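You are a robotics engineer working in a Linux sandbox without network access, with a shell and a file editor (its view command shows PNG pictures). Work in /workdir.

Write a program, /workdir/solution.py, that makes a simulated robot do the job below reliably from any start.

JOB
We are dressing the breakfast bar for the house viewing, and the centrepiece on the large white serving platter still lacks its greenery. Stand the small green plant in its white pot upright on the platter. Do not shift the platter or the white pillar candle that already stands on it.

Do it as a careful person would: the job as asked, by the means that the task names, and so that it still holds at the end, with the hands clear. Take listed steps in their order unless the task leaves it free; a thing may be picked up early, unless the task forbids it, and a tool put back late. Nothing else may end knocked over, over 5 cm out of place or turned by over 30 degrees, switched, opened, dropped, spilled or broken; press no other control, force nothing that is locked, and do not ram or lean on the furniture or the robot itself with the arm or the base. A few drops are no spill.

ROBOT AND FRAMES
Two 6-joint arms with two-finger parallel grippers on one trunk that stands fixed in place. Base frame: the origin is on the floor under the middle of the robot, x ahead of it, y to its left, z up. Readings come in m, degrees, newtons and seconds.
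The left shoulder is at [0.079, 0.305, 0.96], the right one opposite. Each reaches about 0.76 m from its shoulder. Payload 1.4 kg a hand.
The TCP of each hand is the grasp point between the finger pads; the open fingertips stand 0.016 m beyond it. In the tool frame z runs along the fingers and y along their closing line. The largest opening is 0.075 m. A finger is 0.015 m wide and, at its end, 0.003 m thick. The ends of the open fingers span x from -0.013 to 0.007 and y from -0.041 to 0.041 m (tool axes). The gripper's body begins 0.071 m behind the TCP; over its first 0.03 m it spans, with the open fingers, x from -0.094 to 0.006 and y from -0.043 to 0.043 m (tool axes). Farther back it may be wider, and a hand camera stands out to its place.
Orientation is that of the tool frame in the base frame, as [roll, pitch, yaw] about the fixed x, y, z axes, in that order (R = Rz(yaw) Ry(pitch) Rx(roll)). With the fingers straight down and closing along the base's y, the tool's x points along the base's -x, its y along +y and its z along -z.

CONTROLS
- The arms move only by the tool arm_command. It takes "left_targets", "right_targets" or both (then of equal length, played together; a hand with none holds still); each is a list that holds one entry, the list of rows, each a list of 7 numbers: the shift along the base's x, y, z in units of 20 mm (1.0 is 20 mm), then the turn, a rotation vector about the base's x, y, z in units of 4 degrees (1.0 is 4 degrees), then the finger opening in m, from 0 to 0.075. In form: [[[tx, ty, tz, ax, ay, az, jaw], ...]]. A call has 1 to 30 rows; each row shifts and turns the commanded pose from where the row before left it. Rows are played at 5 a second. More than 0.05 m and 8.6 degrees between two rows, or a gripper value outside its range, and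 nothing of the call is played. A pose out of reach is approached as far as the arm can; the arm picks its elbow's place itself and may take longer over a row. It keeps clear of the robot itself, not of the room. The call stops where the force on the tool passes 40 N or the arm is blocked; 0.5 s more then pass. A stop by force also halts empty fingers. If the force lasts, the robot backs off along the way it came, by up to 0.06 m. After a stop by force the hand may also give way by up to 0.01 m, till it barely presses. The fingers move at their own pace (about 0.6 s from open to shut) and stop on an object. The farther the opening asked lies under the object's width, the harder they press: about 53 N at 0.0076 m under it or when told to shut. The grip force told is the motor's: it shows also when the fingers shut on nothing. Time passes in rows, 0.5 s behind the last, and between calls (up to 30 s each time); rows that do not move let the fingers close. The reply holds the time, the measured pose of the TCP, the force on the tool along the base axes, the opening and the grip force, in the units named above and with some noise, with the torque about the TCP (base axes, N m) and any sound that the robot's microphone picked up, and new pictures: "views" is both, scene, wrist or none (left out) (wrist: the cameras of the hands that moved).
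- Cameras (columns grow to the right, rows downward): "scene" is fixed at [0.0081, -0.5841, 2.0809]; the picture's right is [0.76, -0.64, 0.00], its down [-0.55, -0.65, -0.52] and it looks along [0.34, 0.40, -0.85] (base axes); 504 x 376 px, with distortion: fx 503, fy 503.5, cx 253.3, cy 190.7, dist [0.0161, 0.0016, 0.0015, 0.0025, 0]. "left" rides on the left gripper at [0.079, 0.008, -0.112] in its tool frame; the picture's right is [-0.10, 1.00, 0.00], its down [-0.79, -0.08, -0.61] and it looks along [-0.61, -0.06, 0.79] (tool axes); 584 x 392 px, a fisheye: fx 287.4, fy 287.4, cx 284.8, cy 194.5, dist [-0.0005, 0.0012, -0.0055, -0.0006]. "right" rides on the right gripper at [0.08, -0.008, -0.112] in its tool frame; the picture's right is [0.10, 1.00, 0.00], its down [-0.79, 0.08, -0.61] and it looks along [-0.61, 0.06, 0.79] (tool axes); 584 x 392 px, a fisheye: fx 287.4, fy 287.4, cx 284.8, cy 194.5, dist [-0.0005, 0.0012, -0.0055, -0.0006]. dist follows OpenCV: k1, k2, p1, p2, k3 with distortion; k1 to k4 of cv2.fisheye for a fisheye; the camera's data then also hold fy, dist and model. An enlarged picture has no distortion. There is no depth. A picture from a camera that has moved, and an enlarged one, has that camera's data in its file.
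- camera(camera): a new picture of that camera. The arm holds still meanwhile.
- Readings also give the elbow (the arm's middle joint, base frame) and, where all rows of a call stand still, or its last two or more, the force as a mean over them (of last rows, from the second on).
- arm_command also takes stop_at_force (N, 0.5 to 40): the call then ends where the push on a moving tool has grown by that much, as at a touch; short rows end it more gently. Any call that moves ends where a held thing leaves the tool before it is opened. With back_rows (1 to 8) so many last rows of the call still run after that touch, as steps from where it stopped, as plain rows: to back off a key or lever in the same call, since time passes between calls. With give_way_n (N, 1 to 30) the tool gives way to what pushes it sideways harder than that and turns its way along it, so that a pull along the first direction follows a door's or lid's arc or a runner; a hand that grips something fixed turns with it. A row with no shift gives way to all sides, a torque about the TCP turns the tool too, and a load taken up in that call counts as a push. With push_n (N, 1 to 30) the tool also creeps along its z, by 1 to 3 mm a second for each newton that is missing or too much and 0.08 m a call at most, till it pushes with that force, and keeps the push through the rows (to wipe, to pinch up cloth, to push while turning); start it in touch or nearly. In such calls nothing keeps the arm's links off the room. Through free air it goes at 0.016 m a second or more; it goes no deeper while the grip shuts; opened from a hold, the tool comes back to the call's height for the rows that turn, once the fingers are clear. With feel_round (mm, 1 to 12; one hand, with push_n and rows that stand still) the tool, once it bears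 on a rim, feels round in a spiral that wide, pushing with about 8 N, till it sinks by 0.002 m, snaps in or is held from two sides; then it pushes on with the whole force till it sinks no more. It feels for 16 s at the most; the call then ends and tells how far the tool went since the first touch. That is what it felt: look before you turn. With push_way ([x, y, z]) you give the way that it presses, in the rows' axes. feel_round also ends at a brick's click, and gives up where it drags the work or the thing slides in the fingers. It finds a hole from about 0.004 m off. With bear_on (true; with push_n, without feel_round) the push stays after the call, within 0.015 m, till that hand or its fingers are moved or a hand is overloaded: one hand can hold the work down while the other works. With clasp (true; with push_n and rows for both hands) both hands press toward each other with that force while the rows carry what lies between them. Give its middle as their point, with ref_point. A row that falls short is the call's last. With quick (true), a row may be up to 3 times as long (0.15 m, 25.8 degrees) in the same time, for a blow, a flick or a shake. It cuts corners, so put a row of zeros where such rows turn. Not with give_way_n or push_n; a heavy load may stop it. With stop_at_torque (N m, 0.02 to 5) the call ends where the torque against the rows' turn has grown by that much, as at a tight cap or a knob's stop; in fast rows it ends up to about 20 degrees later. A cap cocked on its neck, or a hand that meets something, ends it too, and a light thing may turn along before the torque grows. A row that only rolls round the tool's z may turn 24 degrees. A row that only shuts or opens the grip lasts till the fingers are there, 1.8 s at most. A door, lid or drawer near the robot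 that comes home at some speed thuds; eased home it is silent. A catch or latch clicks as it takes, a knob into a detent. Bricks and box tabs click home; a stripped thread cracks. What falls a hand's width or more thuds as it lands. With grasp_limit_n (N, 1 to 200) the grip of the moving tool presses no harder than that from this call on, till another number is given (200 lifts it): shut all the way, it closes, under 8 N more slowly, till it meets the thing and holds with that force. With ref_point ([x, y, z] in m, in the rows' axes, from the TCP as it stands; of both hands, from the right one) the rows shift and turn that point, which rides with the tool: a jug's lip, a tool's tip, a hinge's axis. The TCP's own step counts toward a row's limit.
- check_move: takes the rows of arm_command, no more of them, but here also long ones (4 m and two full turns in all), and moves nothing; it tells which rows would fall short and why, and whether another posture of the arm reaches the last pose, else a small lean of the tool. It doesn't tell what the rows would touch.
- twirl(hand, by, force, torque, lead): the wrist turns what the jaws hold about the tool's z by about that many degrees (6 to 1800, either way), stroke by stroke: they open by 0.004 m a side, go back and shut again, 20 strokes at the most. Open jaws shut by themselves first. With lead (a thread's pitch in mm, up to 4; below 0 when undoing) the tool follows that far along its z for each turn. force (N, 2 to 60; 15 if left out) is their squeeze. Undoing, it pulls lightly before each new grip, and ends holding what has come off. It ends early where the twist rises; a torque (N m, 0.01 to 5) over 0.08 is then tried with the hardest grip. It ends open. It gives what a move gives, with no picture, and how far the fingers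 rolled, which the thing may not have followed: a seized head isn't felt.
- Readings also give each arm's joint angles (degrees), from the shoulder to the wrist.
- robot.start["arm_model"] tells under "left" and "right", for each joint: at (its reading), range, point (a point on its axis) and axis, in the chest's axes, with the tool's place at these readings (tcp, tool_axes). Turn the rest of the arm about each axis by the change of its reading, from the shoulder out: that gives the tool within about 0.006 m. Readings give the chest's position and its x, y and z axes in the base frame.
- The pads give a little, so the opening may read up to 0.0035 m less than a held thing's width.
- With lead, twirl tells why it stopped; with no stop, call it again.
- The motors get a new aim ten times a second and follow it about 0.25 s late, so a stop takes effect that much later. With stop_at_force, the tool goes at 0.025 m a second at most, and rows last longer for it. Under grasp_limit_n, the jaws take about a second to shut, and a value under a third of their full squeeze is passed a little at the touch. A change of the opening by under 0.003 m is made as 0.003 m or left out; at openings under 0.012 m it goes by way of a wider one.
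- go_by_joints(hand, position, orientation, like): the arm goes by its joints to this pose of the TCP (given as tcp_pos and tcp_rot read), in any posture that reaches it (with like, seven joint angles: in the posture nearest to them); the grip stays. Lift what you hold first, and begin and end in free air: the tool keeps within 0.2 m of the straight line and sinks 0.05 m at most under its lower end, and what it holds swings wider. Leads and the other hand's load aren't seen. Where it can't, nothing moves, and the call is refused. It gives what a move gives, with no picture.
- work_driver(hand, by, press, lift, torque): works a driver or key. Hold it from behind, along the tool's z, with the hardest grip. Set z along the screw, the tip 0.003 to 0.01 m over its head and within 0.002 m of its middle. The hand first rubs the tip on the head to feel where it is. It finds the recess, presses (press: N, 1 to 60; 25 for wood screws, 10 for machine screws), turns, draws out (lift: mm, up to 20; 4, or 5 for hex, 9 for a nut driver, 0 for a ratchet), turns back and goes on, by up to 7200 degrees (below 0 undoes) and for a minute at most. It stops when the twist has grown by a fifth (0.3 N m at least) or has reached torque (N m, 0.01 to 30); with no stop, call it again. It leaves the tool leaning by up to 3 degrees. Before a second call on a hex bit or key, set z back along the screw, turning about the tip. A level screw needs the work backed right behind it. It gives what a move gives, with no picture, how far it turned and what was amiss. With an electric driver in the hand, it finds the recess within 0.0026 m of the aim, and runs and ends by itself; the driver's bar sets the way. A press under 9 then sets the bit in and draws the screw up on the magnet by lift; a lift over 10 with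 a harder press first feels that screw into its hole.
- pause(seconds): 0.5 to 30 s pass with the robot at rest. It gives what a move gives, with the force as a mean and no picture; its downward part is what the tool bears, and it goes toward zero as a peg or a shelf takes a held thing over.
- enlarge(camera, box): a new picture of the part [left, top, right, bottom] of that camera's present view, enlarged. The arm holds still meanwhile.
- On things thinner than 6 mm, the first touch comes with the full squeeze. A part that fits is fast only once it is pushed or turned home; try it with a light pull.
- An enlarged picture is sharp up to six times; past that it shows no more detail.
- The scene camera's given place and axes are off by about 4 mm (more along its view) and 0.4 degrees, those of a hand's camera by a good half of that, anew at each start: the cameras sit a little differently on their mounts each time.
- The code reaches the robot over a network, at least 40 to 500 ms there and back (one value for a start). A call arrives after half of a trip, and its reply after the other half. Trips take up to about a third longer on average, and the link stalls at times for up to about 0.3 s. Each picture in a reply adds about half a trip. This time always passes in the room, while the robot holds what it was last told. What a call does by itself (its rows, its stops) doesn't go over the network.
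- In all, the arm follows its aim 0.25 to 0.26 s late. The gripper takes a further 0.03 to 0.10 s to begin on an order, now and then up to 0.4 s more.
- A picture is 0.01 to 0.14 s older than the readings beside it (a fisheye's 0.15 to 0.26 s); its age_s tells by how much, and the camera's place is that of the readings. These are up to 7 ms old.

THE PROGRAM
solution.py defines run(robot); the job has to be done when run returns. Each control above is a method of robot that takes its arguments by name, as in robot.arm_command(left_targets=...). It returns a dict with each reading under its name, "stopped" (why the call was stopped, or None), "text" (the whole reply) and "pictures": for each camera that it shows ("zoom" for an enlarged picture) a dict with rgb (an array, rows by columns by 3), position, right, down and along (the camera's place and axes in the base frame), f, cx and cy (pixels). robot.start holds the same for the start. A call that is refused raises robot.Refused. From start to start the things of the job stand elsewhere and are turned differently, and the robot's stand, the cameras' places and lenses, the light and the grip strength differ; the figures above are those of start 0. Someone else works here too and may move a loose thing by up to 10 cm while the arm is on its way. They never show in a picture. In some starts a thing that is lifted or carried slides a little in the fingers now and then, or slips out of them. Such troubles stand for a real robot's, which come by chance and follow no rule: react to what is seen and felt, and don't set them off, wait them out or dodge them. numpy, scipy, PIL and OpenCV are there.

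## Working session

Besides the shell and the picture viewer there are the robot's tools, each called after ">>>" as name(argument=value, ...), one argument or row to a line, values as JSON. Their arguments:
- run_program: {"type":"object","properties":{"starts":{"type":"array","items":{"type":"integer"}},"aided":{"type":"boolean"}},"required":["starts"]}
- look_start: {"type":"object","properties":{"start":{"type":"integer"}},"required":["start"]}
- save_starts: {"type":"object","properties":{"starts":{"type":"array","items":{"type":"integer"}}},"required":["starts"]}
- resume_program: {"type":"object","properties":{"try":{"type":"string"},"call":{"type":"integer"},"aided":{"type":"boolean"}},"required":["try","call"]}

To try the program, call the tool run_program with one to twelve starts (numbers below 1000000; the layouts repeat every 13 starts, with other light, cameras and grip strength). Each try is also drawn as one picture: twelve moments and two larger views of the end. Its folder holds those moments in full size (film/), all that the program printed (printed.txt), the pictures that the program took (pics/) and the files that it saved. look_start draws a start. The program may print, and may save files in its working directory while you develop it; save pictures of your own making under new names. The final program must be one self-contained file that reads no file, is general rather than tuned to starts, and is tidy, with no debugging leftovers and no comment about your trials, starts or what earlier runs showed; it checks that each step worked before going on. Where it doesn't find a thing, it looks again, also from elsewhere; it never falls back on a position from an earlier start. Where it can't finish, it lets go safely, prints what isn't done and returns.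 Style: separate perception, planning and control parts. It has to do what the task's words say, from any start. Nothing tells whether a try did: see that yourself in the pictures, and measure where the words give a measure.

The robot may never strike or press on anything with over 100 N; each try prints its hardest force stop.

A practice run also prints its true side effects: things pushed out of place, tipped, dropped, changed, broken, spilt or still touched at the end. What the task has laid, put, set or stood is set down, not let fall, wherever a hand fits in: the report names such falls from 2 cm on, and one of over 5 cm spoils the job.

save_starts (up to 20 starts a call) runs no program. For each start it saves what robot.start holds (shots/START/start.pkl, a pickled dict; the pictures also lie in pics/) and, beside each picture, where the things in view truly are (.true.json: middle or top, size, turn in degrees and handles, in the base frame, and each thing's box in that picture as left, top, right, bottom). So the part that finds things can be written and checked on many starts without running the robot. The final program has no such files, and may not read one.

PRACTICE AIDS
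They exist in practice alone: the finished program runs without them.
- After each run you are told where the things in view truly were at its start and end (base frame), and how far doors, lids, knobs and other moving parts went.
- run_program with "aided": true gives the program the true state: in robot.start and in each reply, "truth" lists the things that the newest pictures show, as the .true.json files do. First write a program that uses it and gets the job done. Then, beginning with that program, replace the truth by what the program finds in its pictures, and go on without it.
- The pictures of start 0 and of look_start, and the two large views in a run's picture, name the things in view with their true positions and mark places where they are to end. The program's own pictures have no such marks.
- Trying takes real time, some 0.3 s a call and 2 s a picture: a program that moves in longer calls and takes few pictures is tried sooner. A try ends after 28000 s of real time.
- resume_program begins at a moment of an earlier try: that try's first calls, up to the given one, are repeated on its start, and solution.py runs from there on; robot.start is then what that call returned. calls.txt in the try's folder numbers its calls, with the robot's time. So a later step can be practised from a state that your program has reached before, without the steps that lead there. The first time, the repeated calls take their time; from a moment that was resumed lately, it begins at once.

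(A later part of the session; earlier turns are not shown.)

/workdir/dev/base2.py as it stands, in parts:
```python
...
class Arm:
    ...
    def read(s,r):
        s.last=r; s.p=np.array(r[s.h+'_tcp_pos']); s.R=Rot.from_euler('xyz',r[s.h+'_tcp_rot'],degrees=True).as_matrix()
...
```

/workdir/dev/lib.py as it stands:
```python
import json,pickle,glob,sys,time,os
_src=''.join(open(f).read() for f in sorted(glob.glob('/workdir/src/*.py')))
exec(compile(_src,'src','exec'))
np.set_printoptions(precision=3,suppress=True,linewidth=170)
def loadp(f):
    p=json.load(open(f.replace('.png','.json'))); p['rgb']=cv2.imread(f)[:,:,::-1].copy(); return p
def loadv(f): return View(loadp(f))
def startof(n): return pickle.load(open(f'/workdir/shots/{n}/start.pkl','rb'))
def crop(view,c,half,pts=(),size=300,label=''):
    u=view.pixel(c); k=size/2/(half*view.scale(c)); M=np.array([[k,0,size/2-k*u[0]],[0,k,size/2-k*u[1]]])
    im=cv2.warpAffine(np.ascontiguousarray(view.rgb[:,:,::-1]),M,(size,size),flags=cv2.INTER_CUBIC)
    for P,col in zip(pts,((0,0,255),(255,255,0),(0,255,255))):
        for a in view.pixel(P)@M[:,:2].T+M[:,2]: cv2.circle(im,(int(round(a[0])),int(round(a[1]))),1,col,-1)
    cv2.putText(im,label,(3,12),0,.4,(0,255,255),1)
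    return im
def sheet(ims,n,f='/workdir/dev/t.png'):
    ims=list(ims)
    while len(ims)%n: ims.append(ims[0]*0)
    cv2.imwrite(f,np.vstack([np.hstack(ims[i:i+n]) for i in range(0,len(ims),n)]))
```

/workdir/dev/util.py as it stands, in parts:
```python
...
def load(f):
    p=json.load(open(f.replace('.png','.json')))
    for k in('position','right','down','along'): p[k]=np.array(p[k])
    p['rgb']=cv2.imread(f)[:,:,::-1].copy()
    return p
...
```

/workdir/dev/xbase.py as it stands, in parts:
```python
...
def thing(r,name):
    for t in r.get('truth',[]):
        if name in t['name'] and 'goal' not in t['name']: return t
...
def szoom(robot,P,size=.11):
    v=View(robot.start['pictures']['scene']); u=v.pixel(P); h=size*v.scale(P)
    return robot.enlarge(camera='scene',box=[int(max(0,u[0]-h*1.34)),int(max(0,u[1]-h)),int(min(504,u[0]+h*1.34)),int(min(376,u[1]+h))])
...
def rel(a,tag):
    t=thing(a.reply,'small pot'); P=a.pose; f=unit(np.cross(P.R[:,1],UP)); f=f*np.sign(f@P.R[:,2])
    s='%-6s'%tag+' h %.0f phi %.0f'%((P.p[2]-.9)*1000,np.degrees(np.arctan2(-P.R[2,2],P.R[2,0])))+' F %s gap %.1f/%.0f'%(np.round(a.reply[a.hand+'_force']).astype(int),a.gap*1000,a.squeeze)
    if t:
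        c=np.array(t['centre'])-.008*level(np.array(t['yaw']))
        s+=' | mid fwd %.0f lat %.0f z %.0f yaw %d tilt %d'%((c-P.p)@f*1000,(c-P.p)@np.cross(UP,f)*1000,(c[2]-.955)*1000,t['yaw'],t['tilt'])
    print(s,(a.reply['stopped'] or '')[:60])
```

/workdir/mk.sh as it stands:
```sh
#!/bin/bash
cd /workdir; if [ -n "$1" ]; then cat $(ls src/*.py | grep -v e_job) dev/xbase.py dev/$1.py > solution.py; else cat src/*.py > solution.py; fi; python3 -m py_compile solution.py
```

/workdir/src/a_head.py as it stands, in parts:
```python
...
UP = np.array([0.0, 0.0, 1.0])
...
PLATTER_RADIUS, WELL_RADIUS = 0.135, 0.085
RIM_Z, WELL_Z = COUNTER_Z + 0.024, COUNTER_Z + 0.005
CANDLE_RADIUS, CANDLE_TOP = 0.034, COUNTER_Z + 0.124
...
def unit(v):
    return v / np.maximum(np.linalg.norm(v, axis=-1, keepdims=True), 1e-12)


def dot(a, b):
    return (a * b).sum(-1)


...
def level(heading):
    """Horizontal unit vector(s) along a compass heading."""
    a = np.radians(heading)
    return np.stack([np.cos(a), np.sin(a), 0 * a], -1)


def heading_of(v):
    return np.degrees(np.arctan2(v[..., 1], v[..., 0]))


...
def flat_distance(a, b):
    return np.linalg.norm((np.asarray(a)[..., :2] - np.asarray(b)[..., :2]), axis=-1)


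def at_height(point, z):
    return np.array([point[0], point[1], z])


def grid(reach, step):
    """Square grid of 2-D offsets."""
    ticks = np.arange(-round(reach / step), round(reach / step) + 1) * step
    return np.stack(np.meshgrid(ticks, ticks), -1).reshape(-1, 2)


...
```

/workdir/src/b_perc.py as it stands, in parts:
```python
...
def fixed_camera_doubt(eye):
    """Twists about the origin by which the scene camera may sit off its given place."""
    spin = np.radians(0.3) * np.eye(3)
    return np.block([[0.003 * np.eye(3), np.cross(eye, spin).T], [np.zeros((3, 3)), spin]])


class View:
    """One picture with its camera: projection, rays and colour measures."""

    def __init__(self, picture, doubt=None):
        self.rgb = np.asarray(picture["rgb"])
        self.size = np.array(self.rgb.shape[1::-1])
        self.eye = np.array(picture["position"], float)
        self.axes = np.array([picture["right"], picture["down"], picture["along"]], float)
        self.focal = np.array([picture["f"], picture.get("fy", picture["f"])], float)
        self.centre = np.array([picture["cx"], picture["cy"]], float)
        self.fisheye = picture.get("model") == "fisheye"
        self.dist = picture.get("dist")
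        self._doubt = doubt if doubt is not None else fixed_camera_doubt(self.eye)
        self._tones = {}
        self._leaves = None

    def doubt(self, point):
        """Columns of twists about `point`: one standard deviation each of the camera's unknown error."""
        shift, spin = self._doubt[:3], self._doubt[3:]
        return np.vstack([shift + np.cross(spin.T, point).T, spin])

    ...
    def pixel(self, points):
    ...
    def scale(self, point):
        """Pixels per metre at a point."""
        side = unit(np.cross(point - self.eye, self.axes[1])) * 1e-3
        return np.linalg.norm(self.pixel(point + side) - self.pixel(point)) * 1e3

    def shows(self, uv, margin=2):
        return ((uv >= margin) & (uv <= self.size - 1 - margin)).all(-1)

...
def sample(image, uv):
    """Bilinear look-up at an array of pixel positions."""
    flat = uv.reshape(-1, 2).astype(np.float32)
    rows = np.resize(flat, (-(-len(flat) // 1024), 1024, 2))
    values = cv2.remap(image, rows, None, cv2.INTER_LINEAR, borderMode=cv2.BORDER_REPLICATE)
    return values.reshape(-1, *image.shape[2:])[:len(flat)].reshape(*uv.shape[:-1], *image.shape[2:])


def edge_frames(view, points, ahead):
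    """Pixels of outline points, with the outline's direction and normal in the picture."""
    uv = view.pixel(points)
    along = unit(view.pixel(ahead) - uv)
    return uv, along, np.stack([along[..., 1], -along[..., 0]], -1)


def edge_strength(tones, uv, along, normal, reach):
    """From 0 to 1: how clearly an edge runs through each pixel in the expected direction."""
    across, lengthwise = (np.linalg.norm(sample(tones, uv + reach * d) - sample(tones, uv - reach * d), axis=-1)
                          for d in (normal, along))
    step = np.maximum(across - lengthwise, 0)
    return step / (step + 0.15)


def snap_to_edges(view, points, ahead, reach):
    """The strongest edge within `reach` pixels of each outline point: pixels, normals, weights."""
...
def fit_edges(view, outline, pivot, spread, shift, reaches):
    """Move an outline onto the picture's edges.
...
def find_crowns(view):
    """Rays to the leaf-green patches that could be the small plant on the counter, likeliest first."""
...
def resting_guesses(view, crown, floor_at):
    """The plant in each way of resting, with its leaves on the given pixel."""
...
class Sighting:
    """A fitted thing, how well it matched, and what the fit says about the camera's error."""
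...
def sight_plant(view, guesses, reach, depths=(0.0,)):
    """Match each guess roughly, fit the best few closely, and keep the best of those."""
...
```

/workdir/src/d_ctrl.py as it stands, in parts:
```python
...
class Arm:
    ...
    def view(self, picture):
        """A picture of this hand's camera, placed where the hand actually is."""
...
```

```bash
cd /workdir; cat > src/b_perc2.py <<'EOF'


@dataclass
class Round:
    """An upright round thing: the middle of its top, and its radius."""
    top: np.ndarray
    radius: float

    def rim(self, _eye=None):
        angles = np.arange(0, 360, 4)
        return self.top + self.radius * level(angles), self.top + self.radius * level(angles + 1)

    def pillar(self, eye):
        """The top's far edge and the two sides of a pillar that stands on the platter."""
        away = heading_of(self.top - eye)
        grazing = 90 + np.degrees(np.arcsin(min(self.radius / max(flat_distance(self.top, eye), 1e-6), 0.9)))
        arc = away + np.linspace(-80, 80, 24)
        drops = np.linspace(0.008, self.top[2] - WELL_Z - 0.012, 16)[:, None] * UP
        sides = np.vstack([self.top + self.radius * level(away + side * grazing) - drops for side in (-1, 1)])
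        edge = self.top - 0.002 * UP
        return (np.vstack([edge + 0.96 * self.radius * level(arc), sides]),
                np.vstack([edge + 0.96 * self.radius * level(arc + 1), sides + 1e-3 * UP]))


def counter_places(step, z):
    """A grid over the part of the counter that the arms can reach."""
    x, y = np.meshgrid(np.arange(0.3, 0.82, step), np.arange(-0.6, 0.6, step))
    return np.stack([x.ravel(), y.ravel(), np.full(x.size, z)], -1)


def whiter_inside(view, places, inner, outer):
    """For circles about each place, at points all the way round: the step in whiteness from outer to inner."""
    around = level(np.arange(0, 360, 15))
    tones = view.tones(1.0)
    whiteness = tones[..., 0] + tones[..., 1] / 3
    inside, outside = (view.pixel(places[:, None] + radius * around) for radius in (inner, outer))
    return (sample(whiteness, inside) - sample(whiteness, outside)) * (view.shows(inside) & view.shows(outside))


def sight_platter(view, places, slack):
    """The platter at the likeliest of these places, fitted by its rim; it lies within `slack` of the middle one."""
    steps = whiter_inside(view, places, PLATTER_RADIUS - 0.007, PLATTER_RADIUS + 0.007)
    scores = np.clip(steps / 0.25, -1, 1).mean(1)
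    found = places[scores.argmax()]
    platter = Round(found if slack > 0.01 else places.mean(0), PLATTER_RADIUS)
    leeway = np.diag([slack, slack, 0.0005, 0.001, 0.001, 0.001])
    spread = np.hstack([leeway, -view.doubt(platter.top)])
    draw, covariance, matched = fit_edges(view, platter.rim, platter.top, spread, found - platter.top,
                                          (0.008, 0.004, 0.002))
    platter = Round(platter.top + (leeway @ draw[:6])[:3], PLATTER_RADIUS)
    return Sighting(platter, scores.max(), matched.mean(), draw[6:], covariance[6:, 6:])


def sight_candle(view, platter):
    """The pillar candle on the platter, and how well it matched."""
    offsets = grid(WELL_RADIUS - CANDLE_RADIUS + 0.015, 0.002)
    shifts = np.column_stack([offsets, np.zeros(len(offsets))])
    candle = Round(at_height(platter.top, CANDLE_TOP), CANDLE_RADIUS)
    points, ahead = candle.pillar(view.eye)
    _, along, normal = edge_frames(view, points, ahead)
    pixels = 0.0015 * view.scale(candle.top)
    strength = edge_strength(view.tones(0.5 * pixels), view.pixel(points + shifts[:, None]), along, normal,
                             max(1.2, pixels))
    scores = np.sqrt(strength).mean(1)
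    return Round(candle.top + shifts[scores.argmax()], CANDLE_RADIUS), scores.max()


def find_trinkets(view):
    """Small pale things on the counter, such as a tealight."""
    places = counter_places(0.004, TRINKET_TOP)
    scores = np.percentile(whiter_inside(view, places, 0.5 * TRINKET_RADIUS, 1.8 * TRINKET_RADIUS), 15, axis=1)
    trinkets = []
    while scores.max() > 0.25:
        trinkets.append(Round(places[scores.argmax()], TRINKET_RADIUS))
        scores[flat_distance(places, trinkets[-1].top) < 2 * TRINKET_RADIUS] = 0
    return trinkets
EOF
sed -i 's/^CANDLE_RADIUS, CANDLE_TOP = .*/&\nTRINKET_RADIUS, TRINKET_TOP = 0.019, COUNTER_Z + 0.017/' src/a_head.py
cat > dev/t9.py <<'EOF'
from lib import *
np.set_printoptions(precision=1)
ims=[]
for n in range(20):
    s=startof(n); v=View(s['pictures']['scene'])
    T=json.load(open(glob.glob(f'shots/{n}/**/*scene*.true.json',recursive=True)[0]))
    T=T if isinstance(T,list) else T.get('things',T)
    g=lambda nm:next((np.array(t['centre']) for t in T if nm in t['name'] and 'goal' not in t['name']),None)
    t0=time.time(); p=sight_platter(v,counter_places(.007,RIM_Z),.03); t1=time.time()
    c,cs=sight_candle(v,p.thing); t2=time.time(); tr=find_trinkets(v); t3=time.time()
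    P=g('platter'); tl=P+[.09,.36,0]
    print(n,'pl %.2f %.2f'%(p.score,p.matched),(p.thing.top-P)[:2]*1000,'cand %.2f'%cs,(c.top-p.thing.top-[0,-.048,0])[:2]*1000,'tr',[tuple(((t.top-tl)[:2]*1000).round().astype(int).tolist()) for t in tr],'%.1f %.1f %.1f'%(t1-t0,t2-t1,t3-t2))
    ims.append(crop(v,P+[0,0,.03],.17,(p.thing.rim()[0],c.pillar(v.eye)[0]),label=str(n)))
sheet(ims,5)
EOF
python3 dev/t9.py
```

```text
0 pl 0.97 1.00 [-9.8 -2.7] cand 0.54 [0. 0.] tr [(-12, -2), (156, -630), (-344, 166)] 0.2 0.1 0.4
1 pl 0.80 1.00 [-3.2  2.9] cand 0.53 [-2. -2.] tr [(-8, 2), (156, -622), (8, -94)] 0.2 0.1 0.3
2 pl 1.00 1.00 [-1.8  0.3] cand 0.51 [4. 6.] tr [(6, 12), (-198, -88), (166, -624), (-226, 256), (190, -656), (182, -532)] 0.2 0.1 0.3
3 pl 0.84 0.91 [-2.3  9.8] cand 0.77 [-20. -18.] tr [(-336, -484), (-256, -96), (-332, -188), (-324, 44)] 0.2 0.1 0.3
4 pl 0.94 0.93 [11.9 13.1] cand 0.79 [ -6. -18.] tr [(8, -6), (-156, 10), (-312, -518), (108, -598)] 0.2 0.1 0.4
5 pl 0.77 0.82 [-5.7 -9.3] cand 0.64 [-2.  0.] tr [(-4, -6), (-196, -78)] 0.2 0.1 0.3
6 pl 0.84 0.98 [-1.1 -1.7] cand 0.53 [-6. -4.] tr [(-6, -8), (158, -640), (-218, 284), (-190, 208)] 0.2 0.1 0.3
7 pl 0.78 0.99 [-3.  -4.4] cand 0.59 [2. 2.] tr [(0, -2), (-116, -30), (-344, 134)] 0.2 0.1 0.3
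8 pl 0.92 0.86 [-7.3 19.1] cand 0.72 [ 10. -18.] tr [(-4, 4), (-176, -116)] 0.1 0.0 0.3
9 pl 0.95 0.93 [-7.1 24.8] cand 0.73 [ 4. -8.] tr [(-8, 14), (-192, -70)] 0.1 0.0 0.3
10 pl 1.00 1.00 [ 4.8 -2.8] cand 0.58 [ 0. -2.] tr [(8, -8), (-320, 56)] 0.1 0.1 0.3
11 pl 0.93 0.97 [-8.7 11. ] cand 0.66 [ 18. -18.] tr [(-4, -2), (-332, -54), (140, -578)] 0.1 0.0 0.3
12 pl 0.75 0.86 [-2.3 -0.2] cand 0.55 [-2. -2.] tr [(-4, 2), (-128, -10), (116, -550)] 0.2 0.1 0.4
13 pl 0.92 0.92 [11.  10.2] cand 0.76 [ -2. -10.] tr [(-308, -674), (-360, -558), (128, -650), (116, -570)] 0.2 0.1 0.5
14 pl 1.00 1.00 [ 7.7 -4.4] cand 0.50 [2. 2.] tr [(12, -2)] 0.2 0.1 0.4
15 pl 1.00 1.00 [ 2.6 -0.3] cand 0.67 [0. 0.] tr [(6, 4), (-198, -96), (182, -404), (198, 292), (150, 148)] 0.2 0.0 0.3
16 pl 0.81 0.96 [-5.2 -3.8] cand 0.55 [ 0. -2.] tr [(-4, -4), (-224, -88)] 0.2 0.1 0.3
17 pl 0.89 1.00 [-8.6 -6. ] cand 0.55 [-4. -4.] tr [(-12, -14), (152, -638), (-180, -2)] 0.2 0.1 0.4
18 pl 0.93 0.97 [1.5 9.8] cand 0.69 [  8. -12.] tr [(0, -2), (-188, -78)] 0.2 0.1 0.4
19 pl 0.88 0.96 [5. 5.] cand 0.71 [-16. -12.] tr [(-2, -8), (-62, -96), (-302, 144), (94, 40), (-306, 192)] 0.2 0.1 0.4
```

View /workdir/dev/t.png

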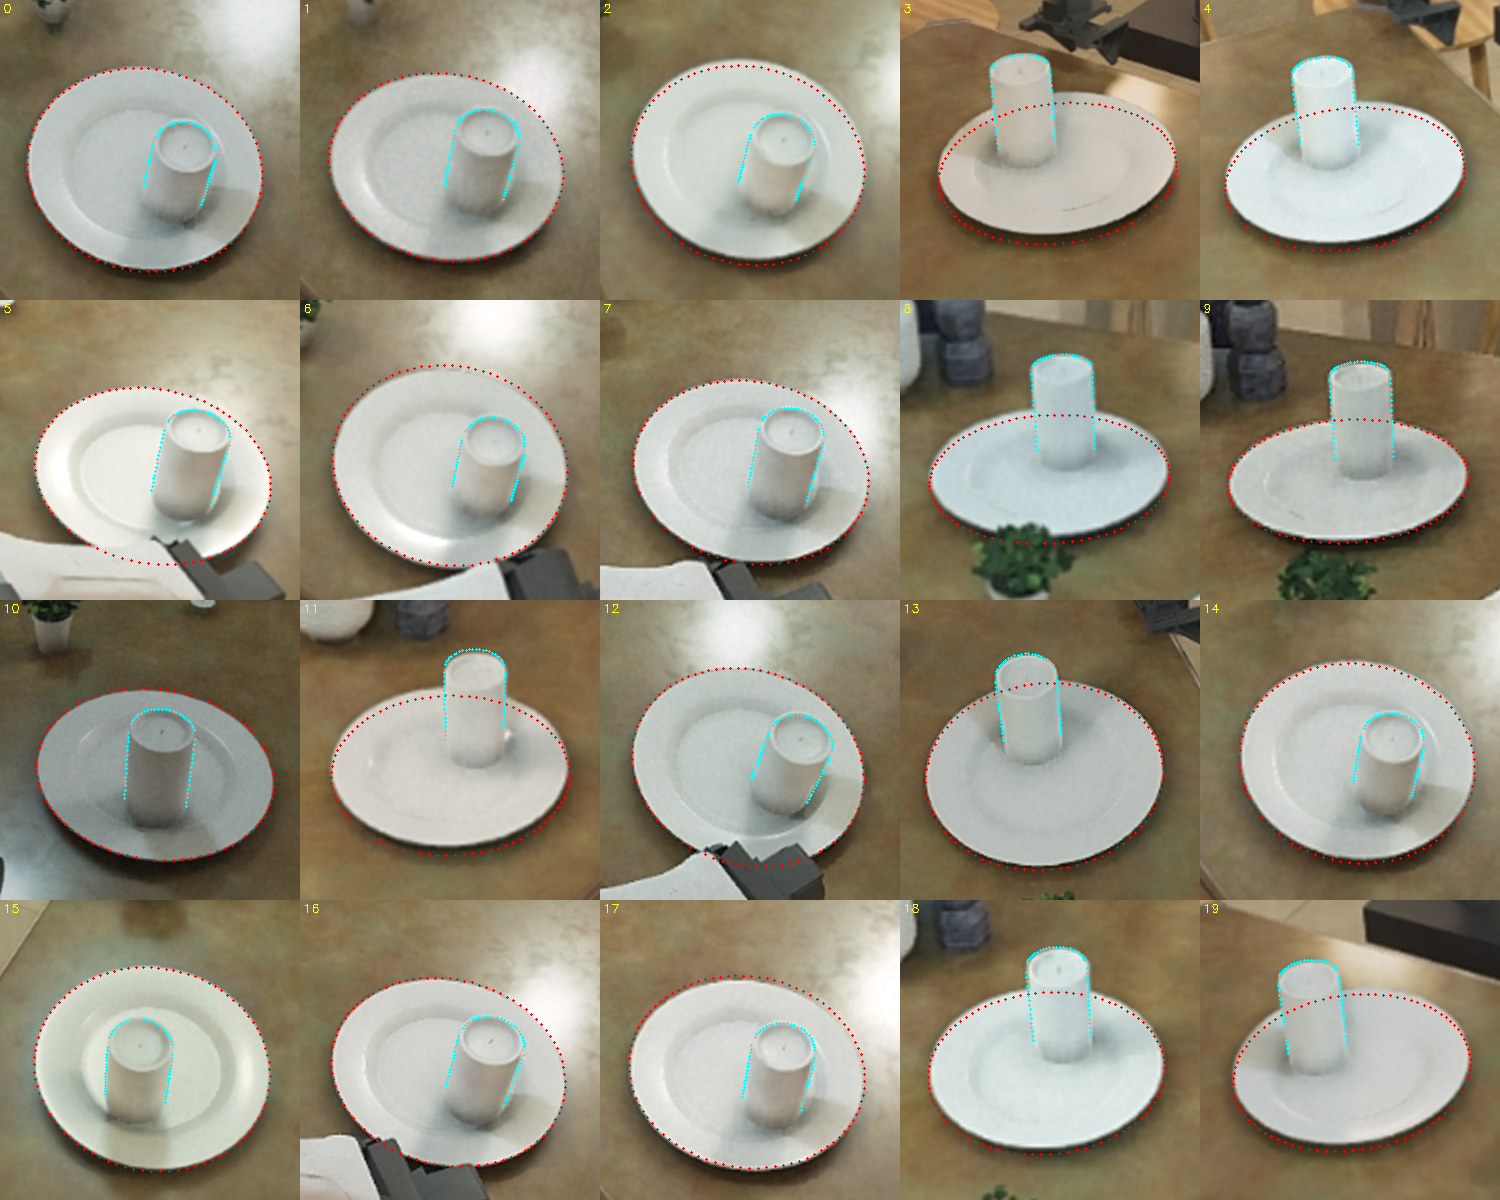

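```bash
cd /workdir; python3 - <<'EOF'
import re
s=open('src/b_perc.py').read()
s=re.sub(r'def fixed_camera_doubt.*?\n\n\nclass View','class View',s,flags=re.S)
s=s.replace("doubt if doubt is not None else fixed_camera_doubt(self.eye)","np.zeros((6, 6)) if doubt is None else doubt")
open('src/b_perc.py','w').write(s)
s=open('dev/t9.py').read()
s=s.replace("ims.append(crop(v,P+[0,0,.03],.17,(p.thing.rim()[0],c.pillar(v.eye)[0]),label=str(n)))","ims.append(crop(v,tl+[-.1,-.05,0],.28,[np.vstack([t.rim()[0][::9] for t in tr])],label=str(n)))")
open('dev/t9.py','w').write(s)
EOF
python3 dev/t9.py | cut -c1-60
```

```text
0 pl 0.97 1.00 [-8.9 -1.5] cand 0.53 [ 0. -2.] tr [(-12, -2)
1 pl 0.80 1.00 [-4.3  2.2] cand 0.53 [0. 0.] tr [(-8, 2), (1
2 pl 1.00 0.99 [2.5 5.7] cand 0.51 [2. 0.] tr [(6, 12), (-19
3 pl 0.84 0.54 [-13.5   0.1] cand 0.81 [-14. -12.] tr [(-336
4 pl 0.94 0.82 [7.6 2. ] cand 0.80 [ -4. -10.] tr [(8, -6), 
5 pl 0.77 0.83 [-5.1 -8.5] cand 0.65 [ 0. -0.] tr [(-4, -6),
6 pl 0.84 0.96 [-4.7 -4.2] cand 0.51 [-4. -2.] tr [(-6, -8),
7 pl 0.78 0.99 [-1.8 -3. ] cand 0.60 [0. 0.] tr [(0, -2), (-
8 pl 0.92 0.83 [-1.5  7.8] cand 0.73 [ 10. -18.] tr [(-4, 4)
9 pl 0.95 0.93 [-6. 22.] cand 0.73 [ 4. -6.] tr [(-8, 14), (
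10 pl 1.00 1.00 [ 4.7 -4.2] cand 0.59 [ 0. -0.] tr [(8, -8),
11 pl 0.93 0.92 [-0.1  1.6] cand 0.67 [ 12. -10.] tr [(-4, -
12 pl 0.75 0.86 [-2.3 -0.6] cand 0.55 [-2.  0.] tr [(-4, 2),
13 pl 0.92 0.92 [9.7 5.4] cand 0.77 [-2. -6.] tr [(-308, -67
14 pl 1.00 1.00 [10.1 -1.4] cand 0.50 [ 0. -2.] tr [(12, -2)
15 pl 1.00 1.00 [2.2 1.3] cand 0.67 [0. 0.] tr [(6, 4), (-19
16 pl 0.81 0.96 [-6.2 -4.4] cand 0.55 [ 0. -2.] tr [(-4, -4)
17 pl 0.89 0.98 [-12.   -9.6] cand 0.55 [-2. -2.] tr [(-12, 
18 pl 0.93 0.97 [4.9 2.8] cand 0.69 [ 4. -4.] tr [(0, -2), (
19 pl 0.88 0.89 [-2.7 -0.9] cand 0.71 [-8. -4.] tr [(-2, -8)
```

View /workdir/dev/t.png

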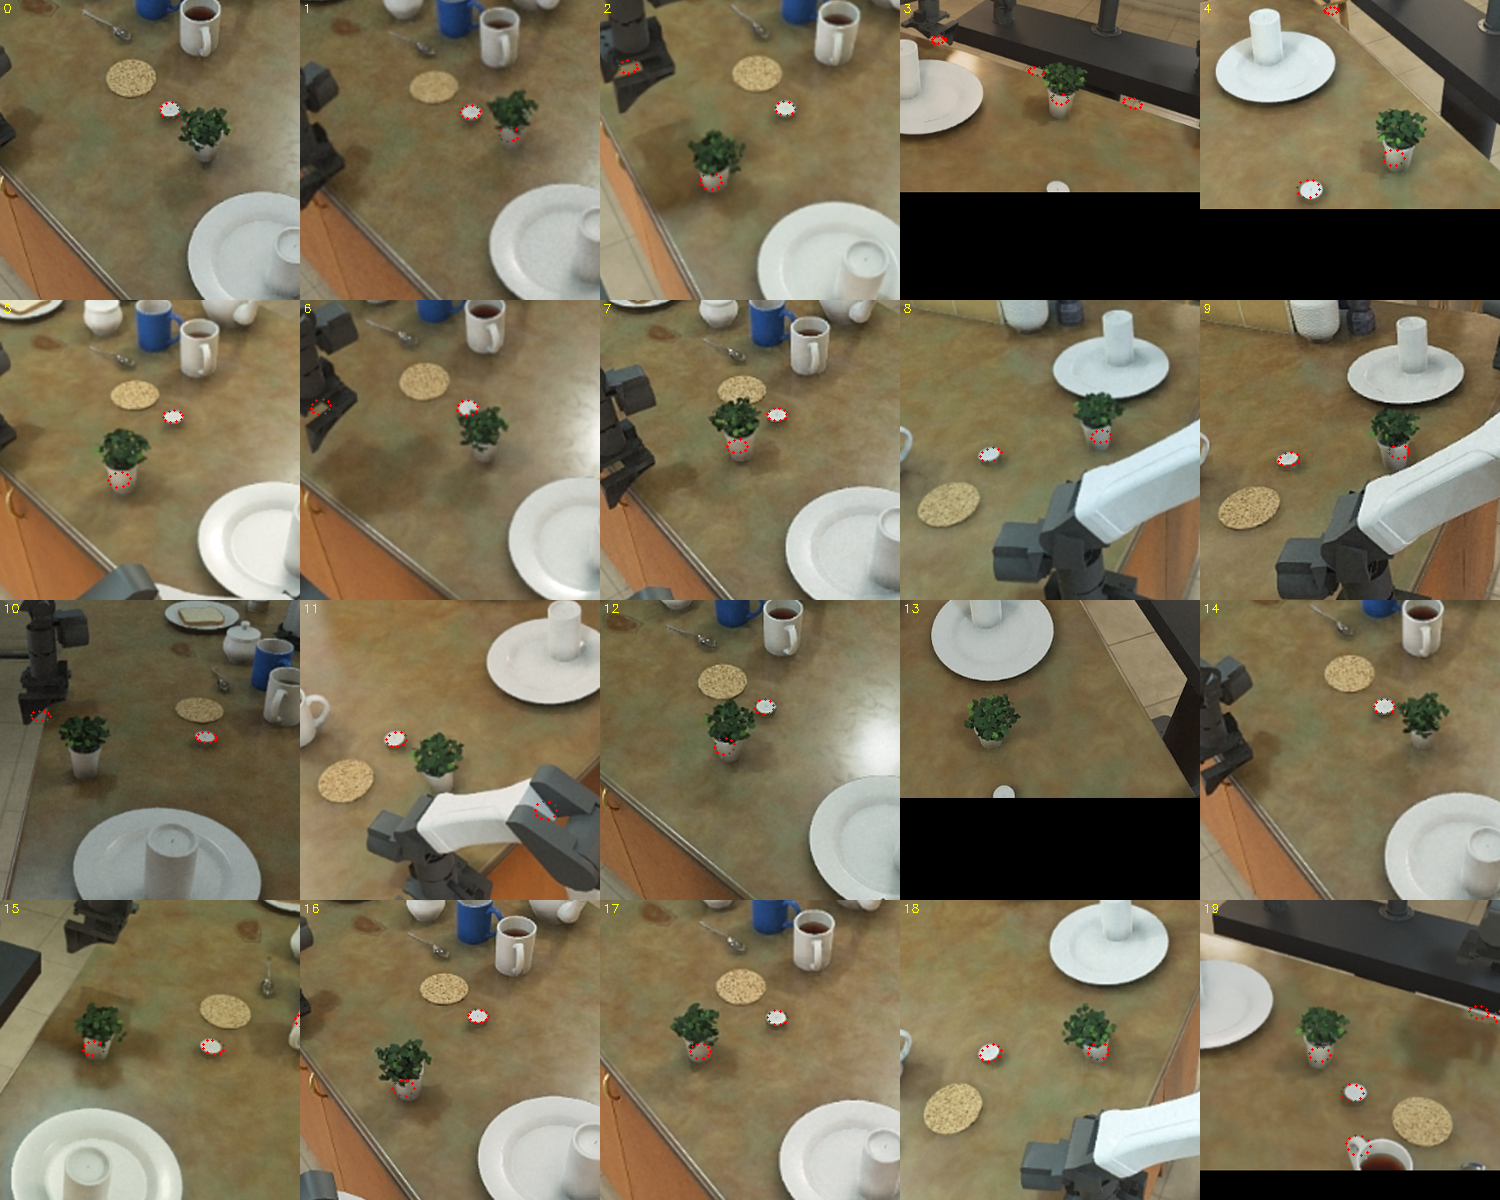

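```bash
cd /workdir; cat > dev/exp12.py <<'EOF'
def run(robot):
    s=robot.start
    P=np.array(thing(s,'platter')['centre']); G=np.array(thing(s,'small pot')['centre'])
    z=[szoom(robot,P+.03*UP,.15)['pictures']['zoom'],szoom(robot,G,.11)['pictures']['zoom']]
    pickle.dump((s['pictures']['scene'],z,s['truth']),open('log.pkl','wb'))
EOF
./mk.sh exp12
```

```text
(no output)
```

>>> run_program(
  starts=[3,4,8,9,11,13,19,0,5,10],
  aided=true,
)

```text
start 3: the program ran to its end; ended at 1 s after 2 calls; force stops 0; side effects: none; picture: runs/016_start3/film.png
truly, at the start (base frame, m): small pot plant middle [0.443, 0.053, 0.955], turned -173.0 degrees; serving platter middle [0.57, -0.22, 0.912], turned -90.0 degrees; pillar candle middle [0.57, -0.268, 0.964], turned -90.0 degrees; coaster middle [0.66, 0.26, 0.903], turned -90.0 degrees; teaspoon middle [0.715, 0.41, 0.907], turned -82.0 degrees; tealight middle [0.66, 0.14, 0.908], turned -90.0 degrees
truly, at the end (base frame, m): small pot plant middle [0.443, 0.053, 0.955], turned -173.0 degrees; serving platter middle [0.57, -0.22, 0.912], turned -90.0 degrees; pillar candle middle [0.57, -0.268, 0.964], turned -90.0 degrees; coaster middle [0.66, 0.26, 0.903], turned -90.0 degrees; teaspoon middle [0.715, 0.41, 0.907], turned -82.0 degrees; tealight middle [0.66, 0.14, 0.908], turned -90.0 degrees

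start 4: the program ran to its end; ended at 1 s after 2 calls; force stops 0; side effects: none; picture: runs/016_start4/film.png
truly, at the start (base frame, m): small pot plant middle [0.488, 0.301, 0.955], turned -138.0 degrees; serving platter middle [0.57, -0.07, 0.912], turned -90.0 degrees; pillar candle middle [0.57, -0.118, 0.964], turned -90.0 degrees; coaster middle [0.66, 0.41, 0.903], turned -90.0 degrees; bar cupboard left door middle [0.388, 0.744, 0.492], turned to 0.0 degrees (shut 0.0, open 92.0)
truly, at the end (base frame, m): small pot plant middle [0.488, 0.301, 0.955], turned -138.0 degrees; serving platter middle [0.57, -0.07, 0.912], turned -90.0 degrees; pillar candle middle [0.57, -0.118, 0.964], turned -90.0 degrees; coaster middle [0.66, 0.41, 0.903], turned -90.0 degrees; bar cupboard left door middle [0.388, 0.744, 0.492], turned to 0.0 degrees (shut 0.0, open 92.0)
truly, parts that move: bar cupboard left door turns from 0 (shut) to 92 (open) degrees: 0 at the start, 0 to 0 on the way, 0 at the end

start 8: the program ran to its end; ended at 0 s after 2 calls; force stops 0; side effects: none; picture: runs/016_start8/film.png
truly, at the start (base frame, m): small pot plant middle [0.481, 0.025, 0.955], turned -147.0 degrees; serving platter middle [0.57, -0.22, 0.912], turned -90.0 degrees; pillar candle middle [0.57, -0.268, 0.964], turned -90.0 degrees; coaster middle [0.66, 0.26, 0.903], turned -90.0 degrees; teaspoon middle [0.715, 0.41, 0.907], turned -82.0 degrees; tealight middle [0.66, 0.14, 0.908], turned -90.0 degrees
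truly, at the end (base frame, m): small pot plant middle [0.481, 0.025, 0.955], turned -147.0 degrees; serving platter middle [0.57, -0.22, 0.912], turned -90.0 degrees; pillar candle middle [0.57, -0.268, 0.964], turned -90.0 degrees; coaster middle [0.66, 0.26, 0.903], turned -90.0 degrees; teaspoon middle [0.715, 0.41, 0.907], turned -82.0 degrees; tealight middle [0.66, 0.14, 0.908], turned -90.0 degrees

start 9: the program ran to its end; ended at 0 s after 2 calls; force stops 0; side effects: none; picture: runs/016_start9/film.png
truly, at the start (base frame, m): small pot plant middle [0.472, 0.019, 0.955], turned -92.0 degrees; serving platter middle [0.57, -0.27, 0.912], turned -90.0 degrees; pillar candle middle [0.57, -0.318, 0.964], turned -90.0 degrees; coaster middle [0.66, 0.21, 0.903], turned -90.0 degrees; teaspoon middle [0.715, 0.36, 0.907], turned -82.0 degrees; bar cupboard left door middle [0.388, 0.544, 0.492], turned to 0.0 degrees (shut 0.0, open 92.0)
truly, at the end (base frame, m): small pot plant middle [0.472, 0.019, 0.955], turned -92.0 degrees; serving platter middle [0.57, -0.27, 0.912], turned -90.0 degrees; pillar candle middle [0.57, -0.318, 0.964], turned -90.0 degrees; coaster middle [0.66, 0.21, 0.903], turned -90.0 degrees; teaspoon middle [0.715, 0.36, 0.907], turned -82.0 degrees; bar cupboard left door middle [0.388, 0.544, 0.492], turned to 0.0 degrees (shut 0.0, open 92.0)
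truly, parts that move: bar cupboard left door turns from 0 (shut) to 92 (open) degrees: 0 at the start, 0 to 0 on the way, 0 at the end

start 11: the program ran to its end; ended at 0 s after 2 calls; force stops 0; side effects: none; picture: runs/016_start11/film.png
truly, at the start (base frame, m): small pot plant middle [0.515, 0.202, 0.955], turned -106.0 degrees; serving platter middle [0.57, -0.17, 0.912], turned -90.0 degrees; pillar candle middle [0.57, -0.218, 0.964], turned -90.0 degrees; coaster middle [0.66, 0.31, 0.903], turned -90.0 degrees; tealight middle [0.66, 0.19, 0.908], turned -90.0 degrees; teaspoon middle [0.715, 0.46, 0.907], turned -82.0 degrees; bar cupboard right door middle [0.388, 0.194, 0.492], turned to 0.0 degrees (shut 0.0, open 92.0)
truly, at the end (base frame, m): small pot plant middle [0.515, 0.202, 0.955], turned -106.0 degrees; serving platter middle [0.57, -0.17, 0.912], turned -90.0 degrees; pillar candle middle [0.57, -0.218, 0.964], turned -90.0 degrees; coaster middle [0.66, 0.31, 0.903], turned -90.0 degrees; tealight middle [0.66, 0.19, 0.908], turned -90.0 degrees; teaspoon middle [0.715, 0.46, 0.907], turned -82.0 degrees; bar cupboard right door middle [0.388, 0.194, 0.492], turned to 0.0 degrees (shut 0.0, open 92.0)
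truly, parts that move: bar cupboard right door turns from 0 (shut) to 92 (open) degrees: 0 at the start, 0 to 0 on the way, 0 at the end

start 13: the program ran to its end; ended at 1 s after 2 calls; force stops 0; side effects: none; picture: runs/016_start13/film.png
truly, at the start (base frame, m): small pot plant middle [0.641, 0.074, 0.955], turned 164.0 degrees; serving platter middle [0.57, -0.17, 0.912], turned -90.0 degrees; pillar candle middle [0.57, -0.218, 0.964], turned -90.0 degrees; coaster middle [0.66, 0.31, 0.903], turned -90.0 degrees; tealight middle [0.66, 0.19, 0.908], turned -90.0 degrees; teaspoon middle [0.715, 0.46, 0.907], turned -82.0 degrees; bar cupboard right door middle [0.388, 0.194, 0.492], turned to 0.0 degrees (shut 0.0, open 92.0)
truly, at the end (base frame, m): small pot plant middle [0.641, 0.074, 0.955], turned 164.0 degrees; serving platter middle [0.57, -0.17, 0.912], turned -90.0 degrees; pillar candle middle [0.57, -0.218, 0.964], turned -90.0 degrees; coaster middle [0.66, 0.31, 0.903], turned -90.0 degrees; tealight middle [0.66, 0.19, 0.908], turned -90.0 degrees; teaspoon middle [0.715, 0.46, 0.907], turned -82.0 degrees; bar cupboard right door middle [0.388, 0.194, 0.492], turned to 0.0 degrees (shut 0.0, open 92.0)
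truly, parts that move: bar cupboard right door turns from 0 (shut) to 92 (open) degrees: 0 at the start, 0 to 0 on the way, 0 at the end

start 19: the program ran to its end; ended at 1 s after 2 calls; force stops 0; side effects: none; picture: runs/016_start19/film.png
truly, at the start (base frame, m): small pot plant middle [0.548, 0.048, 0.955], turned 170.0 degrees; serving platter middle [0.52, -0.22, 0.912], turned -90.0 degrees; pillar candle middle [0.52, -0.268, 0.964], turned -90.0 degrees; coaster middle [0.61, 0.26, 0.903], turned -90.0 degrees; tealight middle [0.61, 0.14, 0.908], turned -90.0 degrees; teaspoon middle [0.665, 0.41, 0.907], turned -82.0 degrees
truly, at the end (base frame, m): small pot plant middle [0.548, 0.048, 0.955], turned 170.0 degrees; serving platter middle [0.52, -0.22, 0.912], turned -90.0 degrees; pillar candle middle [0.52, -0.268, 0.964], turned -90.0 degrees; coaster middle [0.61, 0.26, 0.903], turned -90.0 degrees; tealight middle [0.61, 0.14, 0.908], turned -90.0 degrees; teaspoon middle [0.665, 0.41, 0.907], turned -82.0 degrees

start 0: the program ran to its end; ended at 0 s after 2 calls; force stops 0; side effects: none; picture: runs/016_start0/film.png
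truly, at the start (base frame, m): small pot plant middle [0.641, 0.074, 0.955], turned 164.0 degrees; serving platter middle [0.57, -0.17, 0.912], turned -90.0 degrees; pillar candle middle [0.57, -0.218, 0.964], turned -90.0 degrees; coaster middle [0.66, 0.31, 0.903], turned -90.0 degrees; tealight middle [0.66, 0.19, 0.908], turned -90.0 degrees; teaspoon middle [0.715, 0.46, 0.907], turned -82.0 degrees; bar cupboard right door middle [0.388, 0.194, 0.492], turned to 0.0 degrees (shut 0.0, open 92.0)
truly, at the end (base frame, m): small pot plant middle [0.641, 0.074, 0.955], turned 164.0 degrees; serving platter middle [0.57, -0.17, 0.912], turned -90.0 degrees; pillar candle middle [0.57, -0.218, 0.964], turned -90.0 degrees; coaster middle [0.66, 0.31, 0.903], turned -90.0 degrees; tealight middle [0.66, 0.19, 0.908], turned -90.0 degrees; teaspoon middle [0.715, 0.46, 0.907], turned -82.0 degrees; bar cupboard right door middle [0.388, 0.194, 0.492], turned to 0.0 degrees (shut 0.0, open 92.0)
truly, parts that move: bar cupboard right door turns from 0 (shut) to 92 (open) degrees: 0 at the start, 0 to 0 on the way, 0 at the end

start 5: the program ran to its end; ended at 0 s after 2 calls; force stops 0; side effects: none; picture: runs/016_start5/film.png
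truly, at the start (base frame, m): small pot plant middle [0.479, 0.115, 0.955], turned 0.0 degrees; serving platter middle [0.57, -0.17, 0.912], turned -90.0 degrees; pillar candle middle [0.57, -0.218, 0.964], turned -90.0 degrees; coaster middle [0.66, 0.31, 0.903], turned -90.0 degrees; tealight middle [0.66, 0.19, 0.908], turned -90.0 degrees; teaspoon middle [0.715, 0.46, 0.907], turned -82.0 degrees; bar cupboard right door middle [0.388, 0.194, 0.492], turned to 0.0 degrees (shut 0.0, open 92.0)
truly, at the end (base frame, m): small pot plant middle [0.479, 0.115, 0.955], turned 0.0 degrees; serving platter middle [0.57, -0.17, 0.912], turned -90.0 degrees; pillar candle middle [0.57, -0.218, 0.964], turned -90.0 degrees; coaster middle [0.66, 0.31, 0.903], turned -90.0 degrees; tealight middle [0.66, 0.19, 0.908], turned -90.0 degrees; teaspoon middle [0.715, 0.46, 0.907], turned -82.0 degrees; bar cupboard right door middle [0.388, 0.194, 0.492], turned to 0.0 degrees (shut 0.0, open 92.0)
truly, parts that move: bar cupboard right door turns from 0 (shut) to 92 (open) degrees: 0 at the start, 0 to 0 on the way, 0 at the end

start 10: the program ran to its end; ended at 1 s after 2 calls; force stops 0; side effects: none; picture: runs/016_start10/film.png
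truly, at the start (base frame, m): small pot plant middle [0.433, 0.135, 0.955], turned 95.0 degrees; serving platter middle [0.57, -0.12, 0.912], turned -90.0 degrees; pillar candle middle [0.57, -0.168, 0.964], turned -90.0 degrees; coaster middle [0.66, 0.36, 0.903], turned -90.0 degrees; tealight middle [0.66, 0.24, 0.908], turned -90.0 degrees; bar cupboard right door middle [0.388, 0.244, 0.492], turned to 0.0 degrees (shut 0.0, open 92.0); teaspoon middle [0.715, 0.51, 0.907], turned -82.0 degrees
truly, at the end (base frame, m): small pot plant middle [0.433, 0.135, 0.955], turned 95.0 degrees; serving platter middle [0.57, -0.12, 0.912], turned -90.0 degrees; pillar candle middle [0.57, -0.168, 0.964], turned -90.0 degrees; coaster middle [0.66, 0.36, 0.903], turned -90.0 degrees; tealight middle [0.66, 0.24, 0.908], turned -90.0 degrees; bar cupboard right door middle [0.388, 0.244, 0.492], turned to 0.0 degrees (shut 0.0, open 92.0); teaspoon middle [0.715, 0.51, 0.907], turned -82.0 degrees
truly, parts that move: bar cupboard right door turns from 0 (shut) to 92 (open) degrees: 0 at the start, 0 to 0 on the way, 0 at the end
```

```bash
cd /workdir; cat > dev/t10.py <<'EOF'
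from lib import *
np.set_printoptions(precision=1)
ims=[]
for n in(3, 4, 8, 9, 11, 13, 19, 0, 5, 10):
    sc,z,T=pickle.load(open(f'runs/016_start{n}/log.pkl','rb')); v0=View(sc); v=View(z[0])
    g=lambda nm:next((t for t in T if nm in t['name'] and 'goal' not in t['name']),None)
    P=np.array(g('platter')['centre']); t=g('small pot'); G=np.array([*t['centre'][:2],.9])-.008*level(np.array(t['yaw']))
    p0=sight_platter(v0,counter_places(.007,RIM_Z),.03)
    o=grid(.012,.003); p=sight_platter(v,p0.thing.top+np.c_[o,0*o[:,0]],.03)
    c,cs=sight_candle(v,p.thing)
    vz=View(z[1]); cr=find_crowns(vz); s=sight_plant(vz,resting_guesses(vz,cr[0],lambda p:.9),.02)
    away=unit((P-v.eye)*[1,1,0]); el=np.degrees(np.arcsin(-unit(P-v.eye)[2])); rel=lambda d:np.array([d@away,d@np.cross(UP,away)])*1000
    # radius free
    def f(x):
        R=Round(at_height(x[:2],RIM_Z),x[2]); return R
    found,normal,w=snap_to_edges(v,*p.thing.rim(),4.)
    r=least_squares(lambda x:w*dot(v.pixel(f(x).rim()[0])-found,normal),[*p.thing.top[:2],.135],loss='cauchy',f_scale=.5,x_scale=.001)
    print(n,'el %.0f pl %.2f %.2f'%(el,p.score,p.matched),rel(p.thing.top-P),'R %.1f'%(r.x[2]*1000),'cand %.2f'%cs,rel(c.top-p.thing.top-[0,-.048,0]),'plant %.2f %.2f tilt %.0f'%(s.score,s.matched,s.thing.tilt),rel(s.thing.foot-G))
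    ims.append(crop(v,P+[0,0,.03],.15,(p.thing.rim()[0],c.pillar(v.eye)[0]),size=380,label=str(n)))
sheet(ims,5)
EOF
python3 dev/t10.py
```

```text
3 el 36 pl 0.86 0.48 [10.7 -9.5] R 137.1 cand 0.82 [18.4 -0.2] plant 0.79 0.75 tilt 0 [ 15.4 -15.1]
4 el 36 pl 0.95 0.89 [-3.8  5.8] R 135.8 cand 0.85 [8.2 0.9] plant 0.76 0.98 tilt 0 [0.1 3.4]
8 el 32 pl 0.92 0.80 [-7.2  1.1] R 135.5 cand 0.79 [7.1 0.9] plant 0.71 0.98 tilt 0 [-4.8 -0.2]
9 el 30 pl 0.96 0.64 [-22.3   3.4] R 133.8 cand 0.81 [ 1.8 -0.8] plant 0.79 1.00 tilt 0 [-15.2   0.6]
11 el 42 pl 0.94 0.94 [-0.5  0.4] R 135.3 cand 0.78 [2.8 0.2] plant 0.47 0.75 tilt 0 [ 6.9 -2.4]
13 el 51 pl 0.92 0.91 [-7.3  7.5] R 135.0 cand 0.79 [1.9 0.5] plant 0.52 0.62 tilt 0 [-6.6  6.2]
19 el 41 pl 0.91 0.93 [ 3.6 -1.7] R 135.3 cand 0.82 [ 7.2 -0.3] plant 0.69 0.98 tilt 0 [ 6.2 -2.4]
0 el 59 pl 0.98 0.90 [-7.3  2.8] R 134.3 cand 0.61 [-2.8 -0.4] plant 0.57 0.79 tilt 0 [-7.2  5.9]
5 el 48 pl 0.82 0.86 [-8.7 -4.9] R 134.3 cand 0.70 [-4.4  0.5] plant 0.75 0.98 tilt 0 [-7.1 -6.7]
10 el 45 pl 1.00 0.82 [-3.3 -4.7] R 134.0 cand 0.63 [-4.  -0.4] plant 0.81 0.96 tilt 0 [-0.1 -8.5]
```

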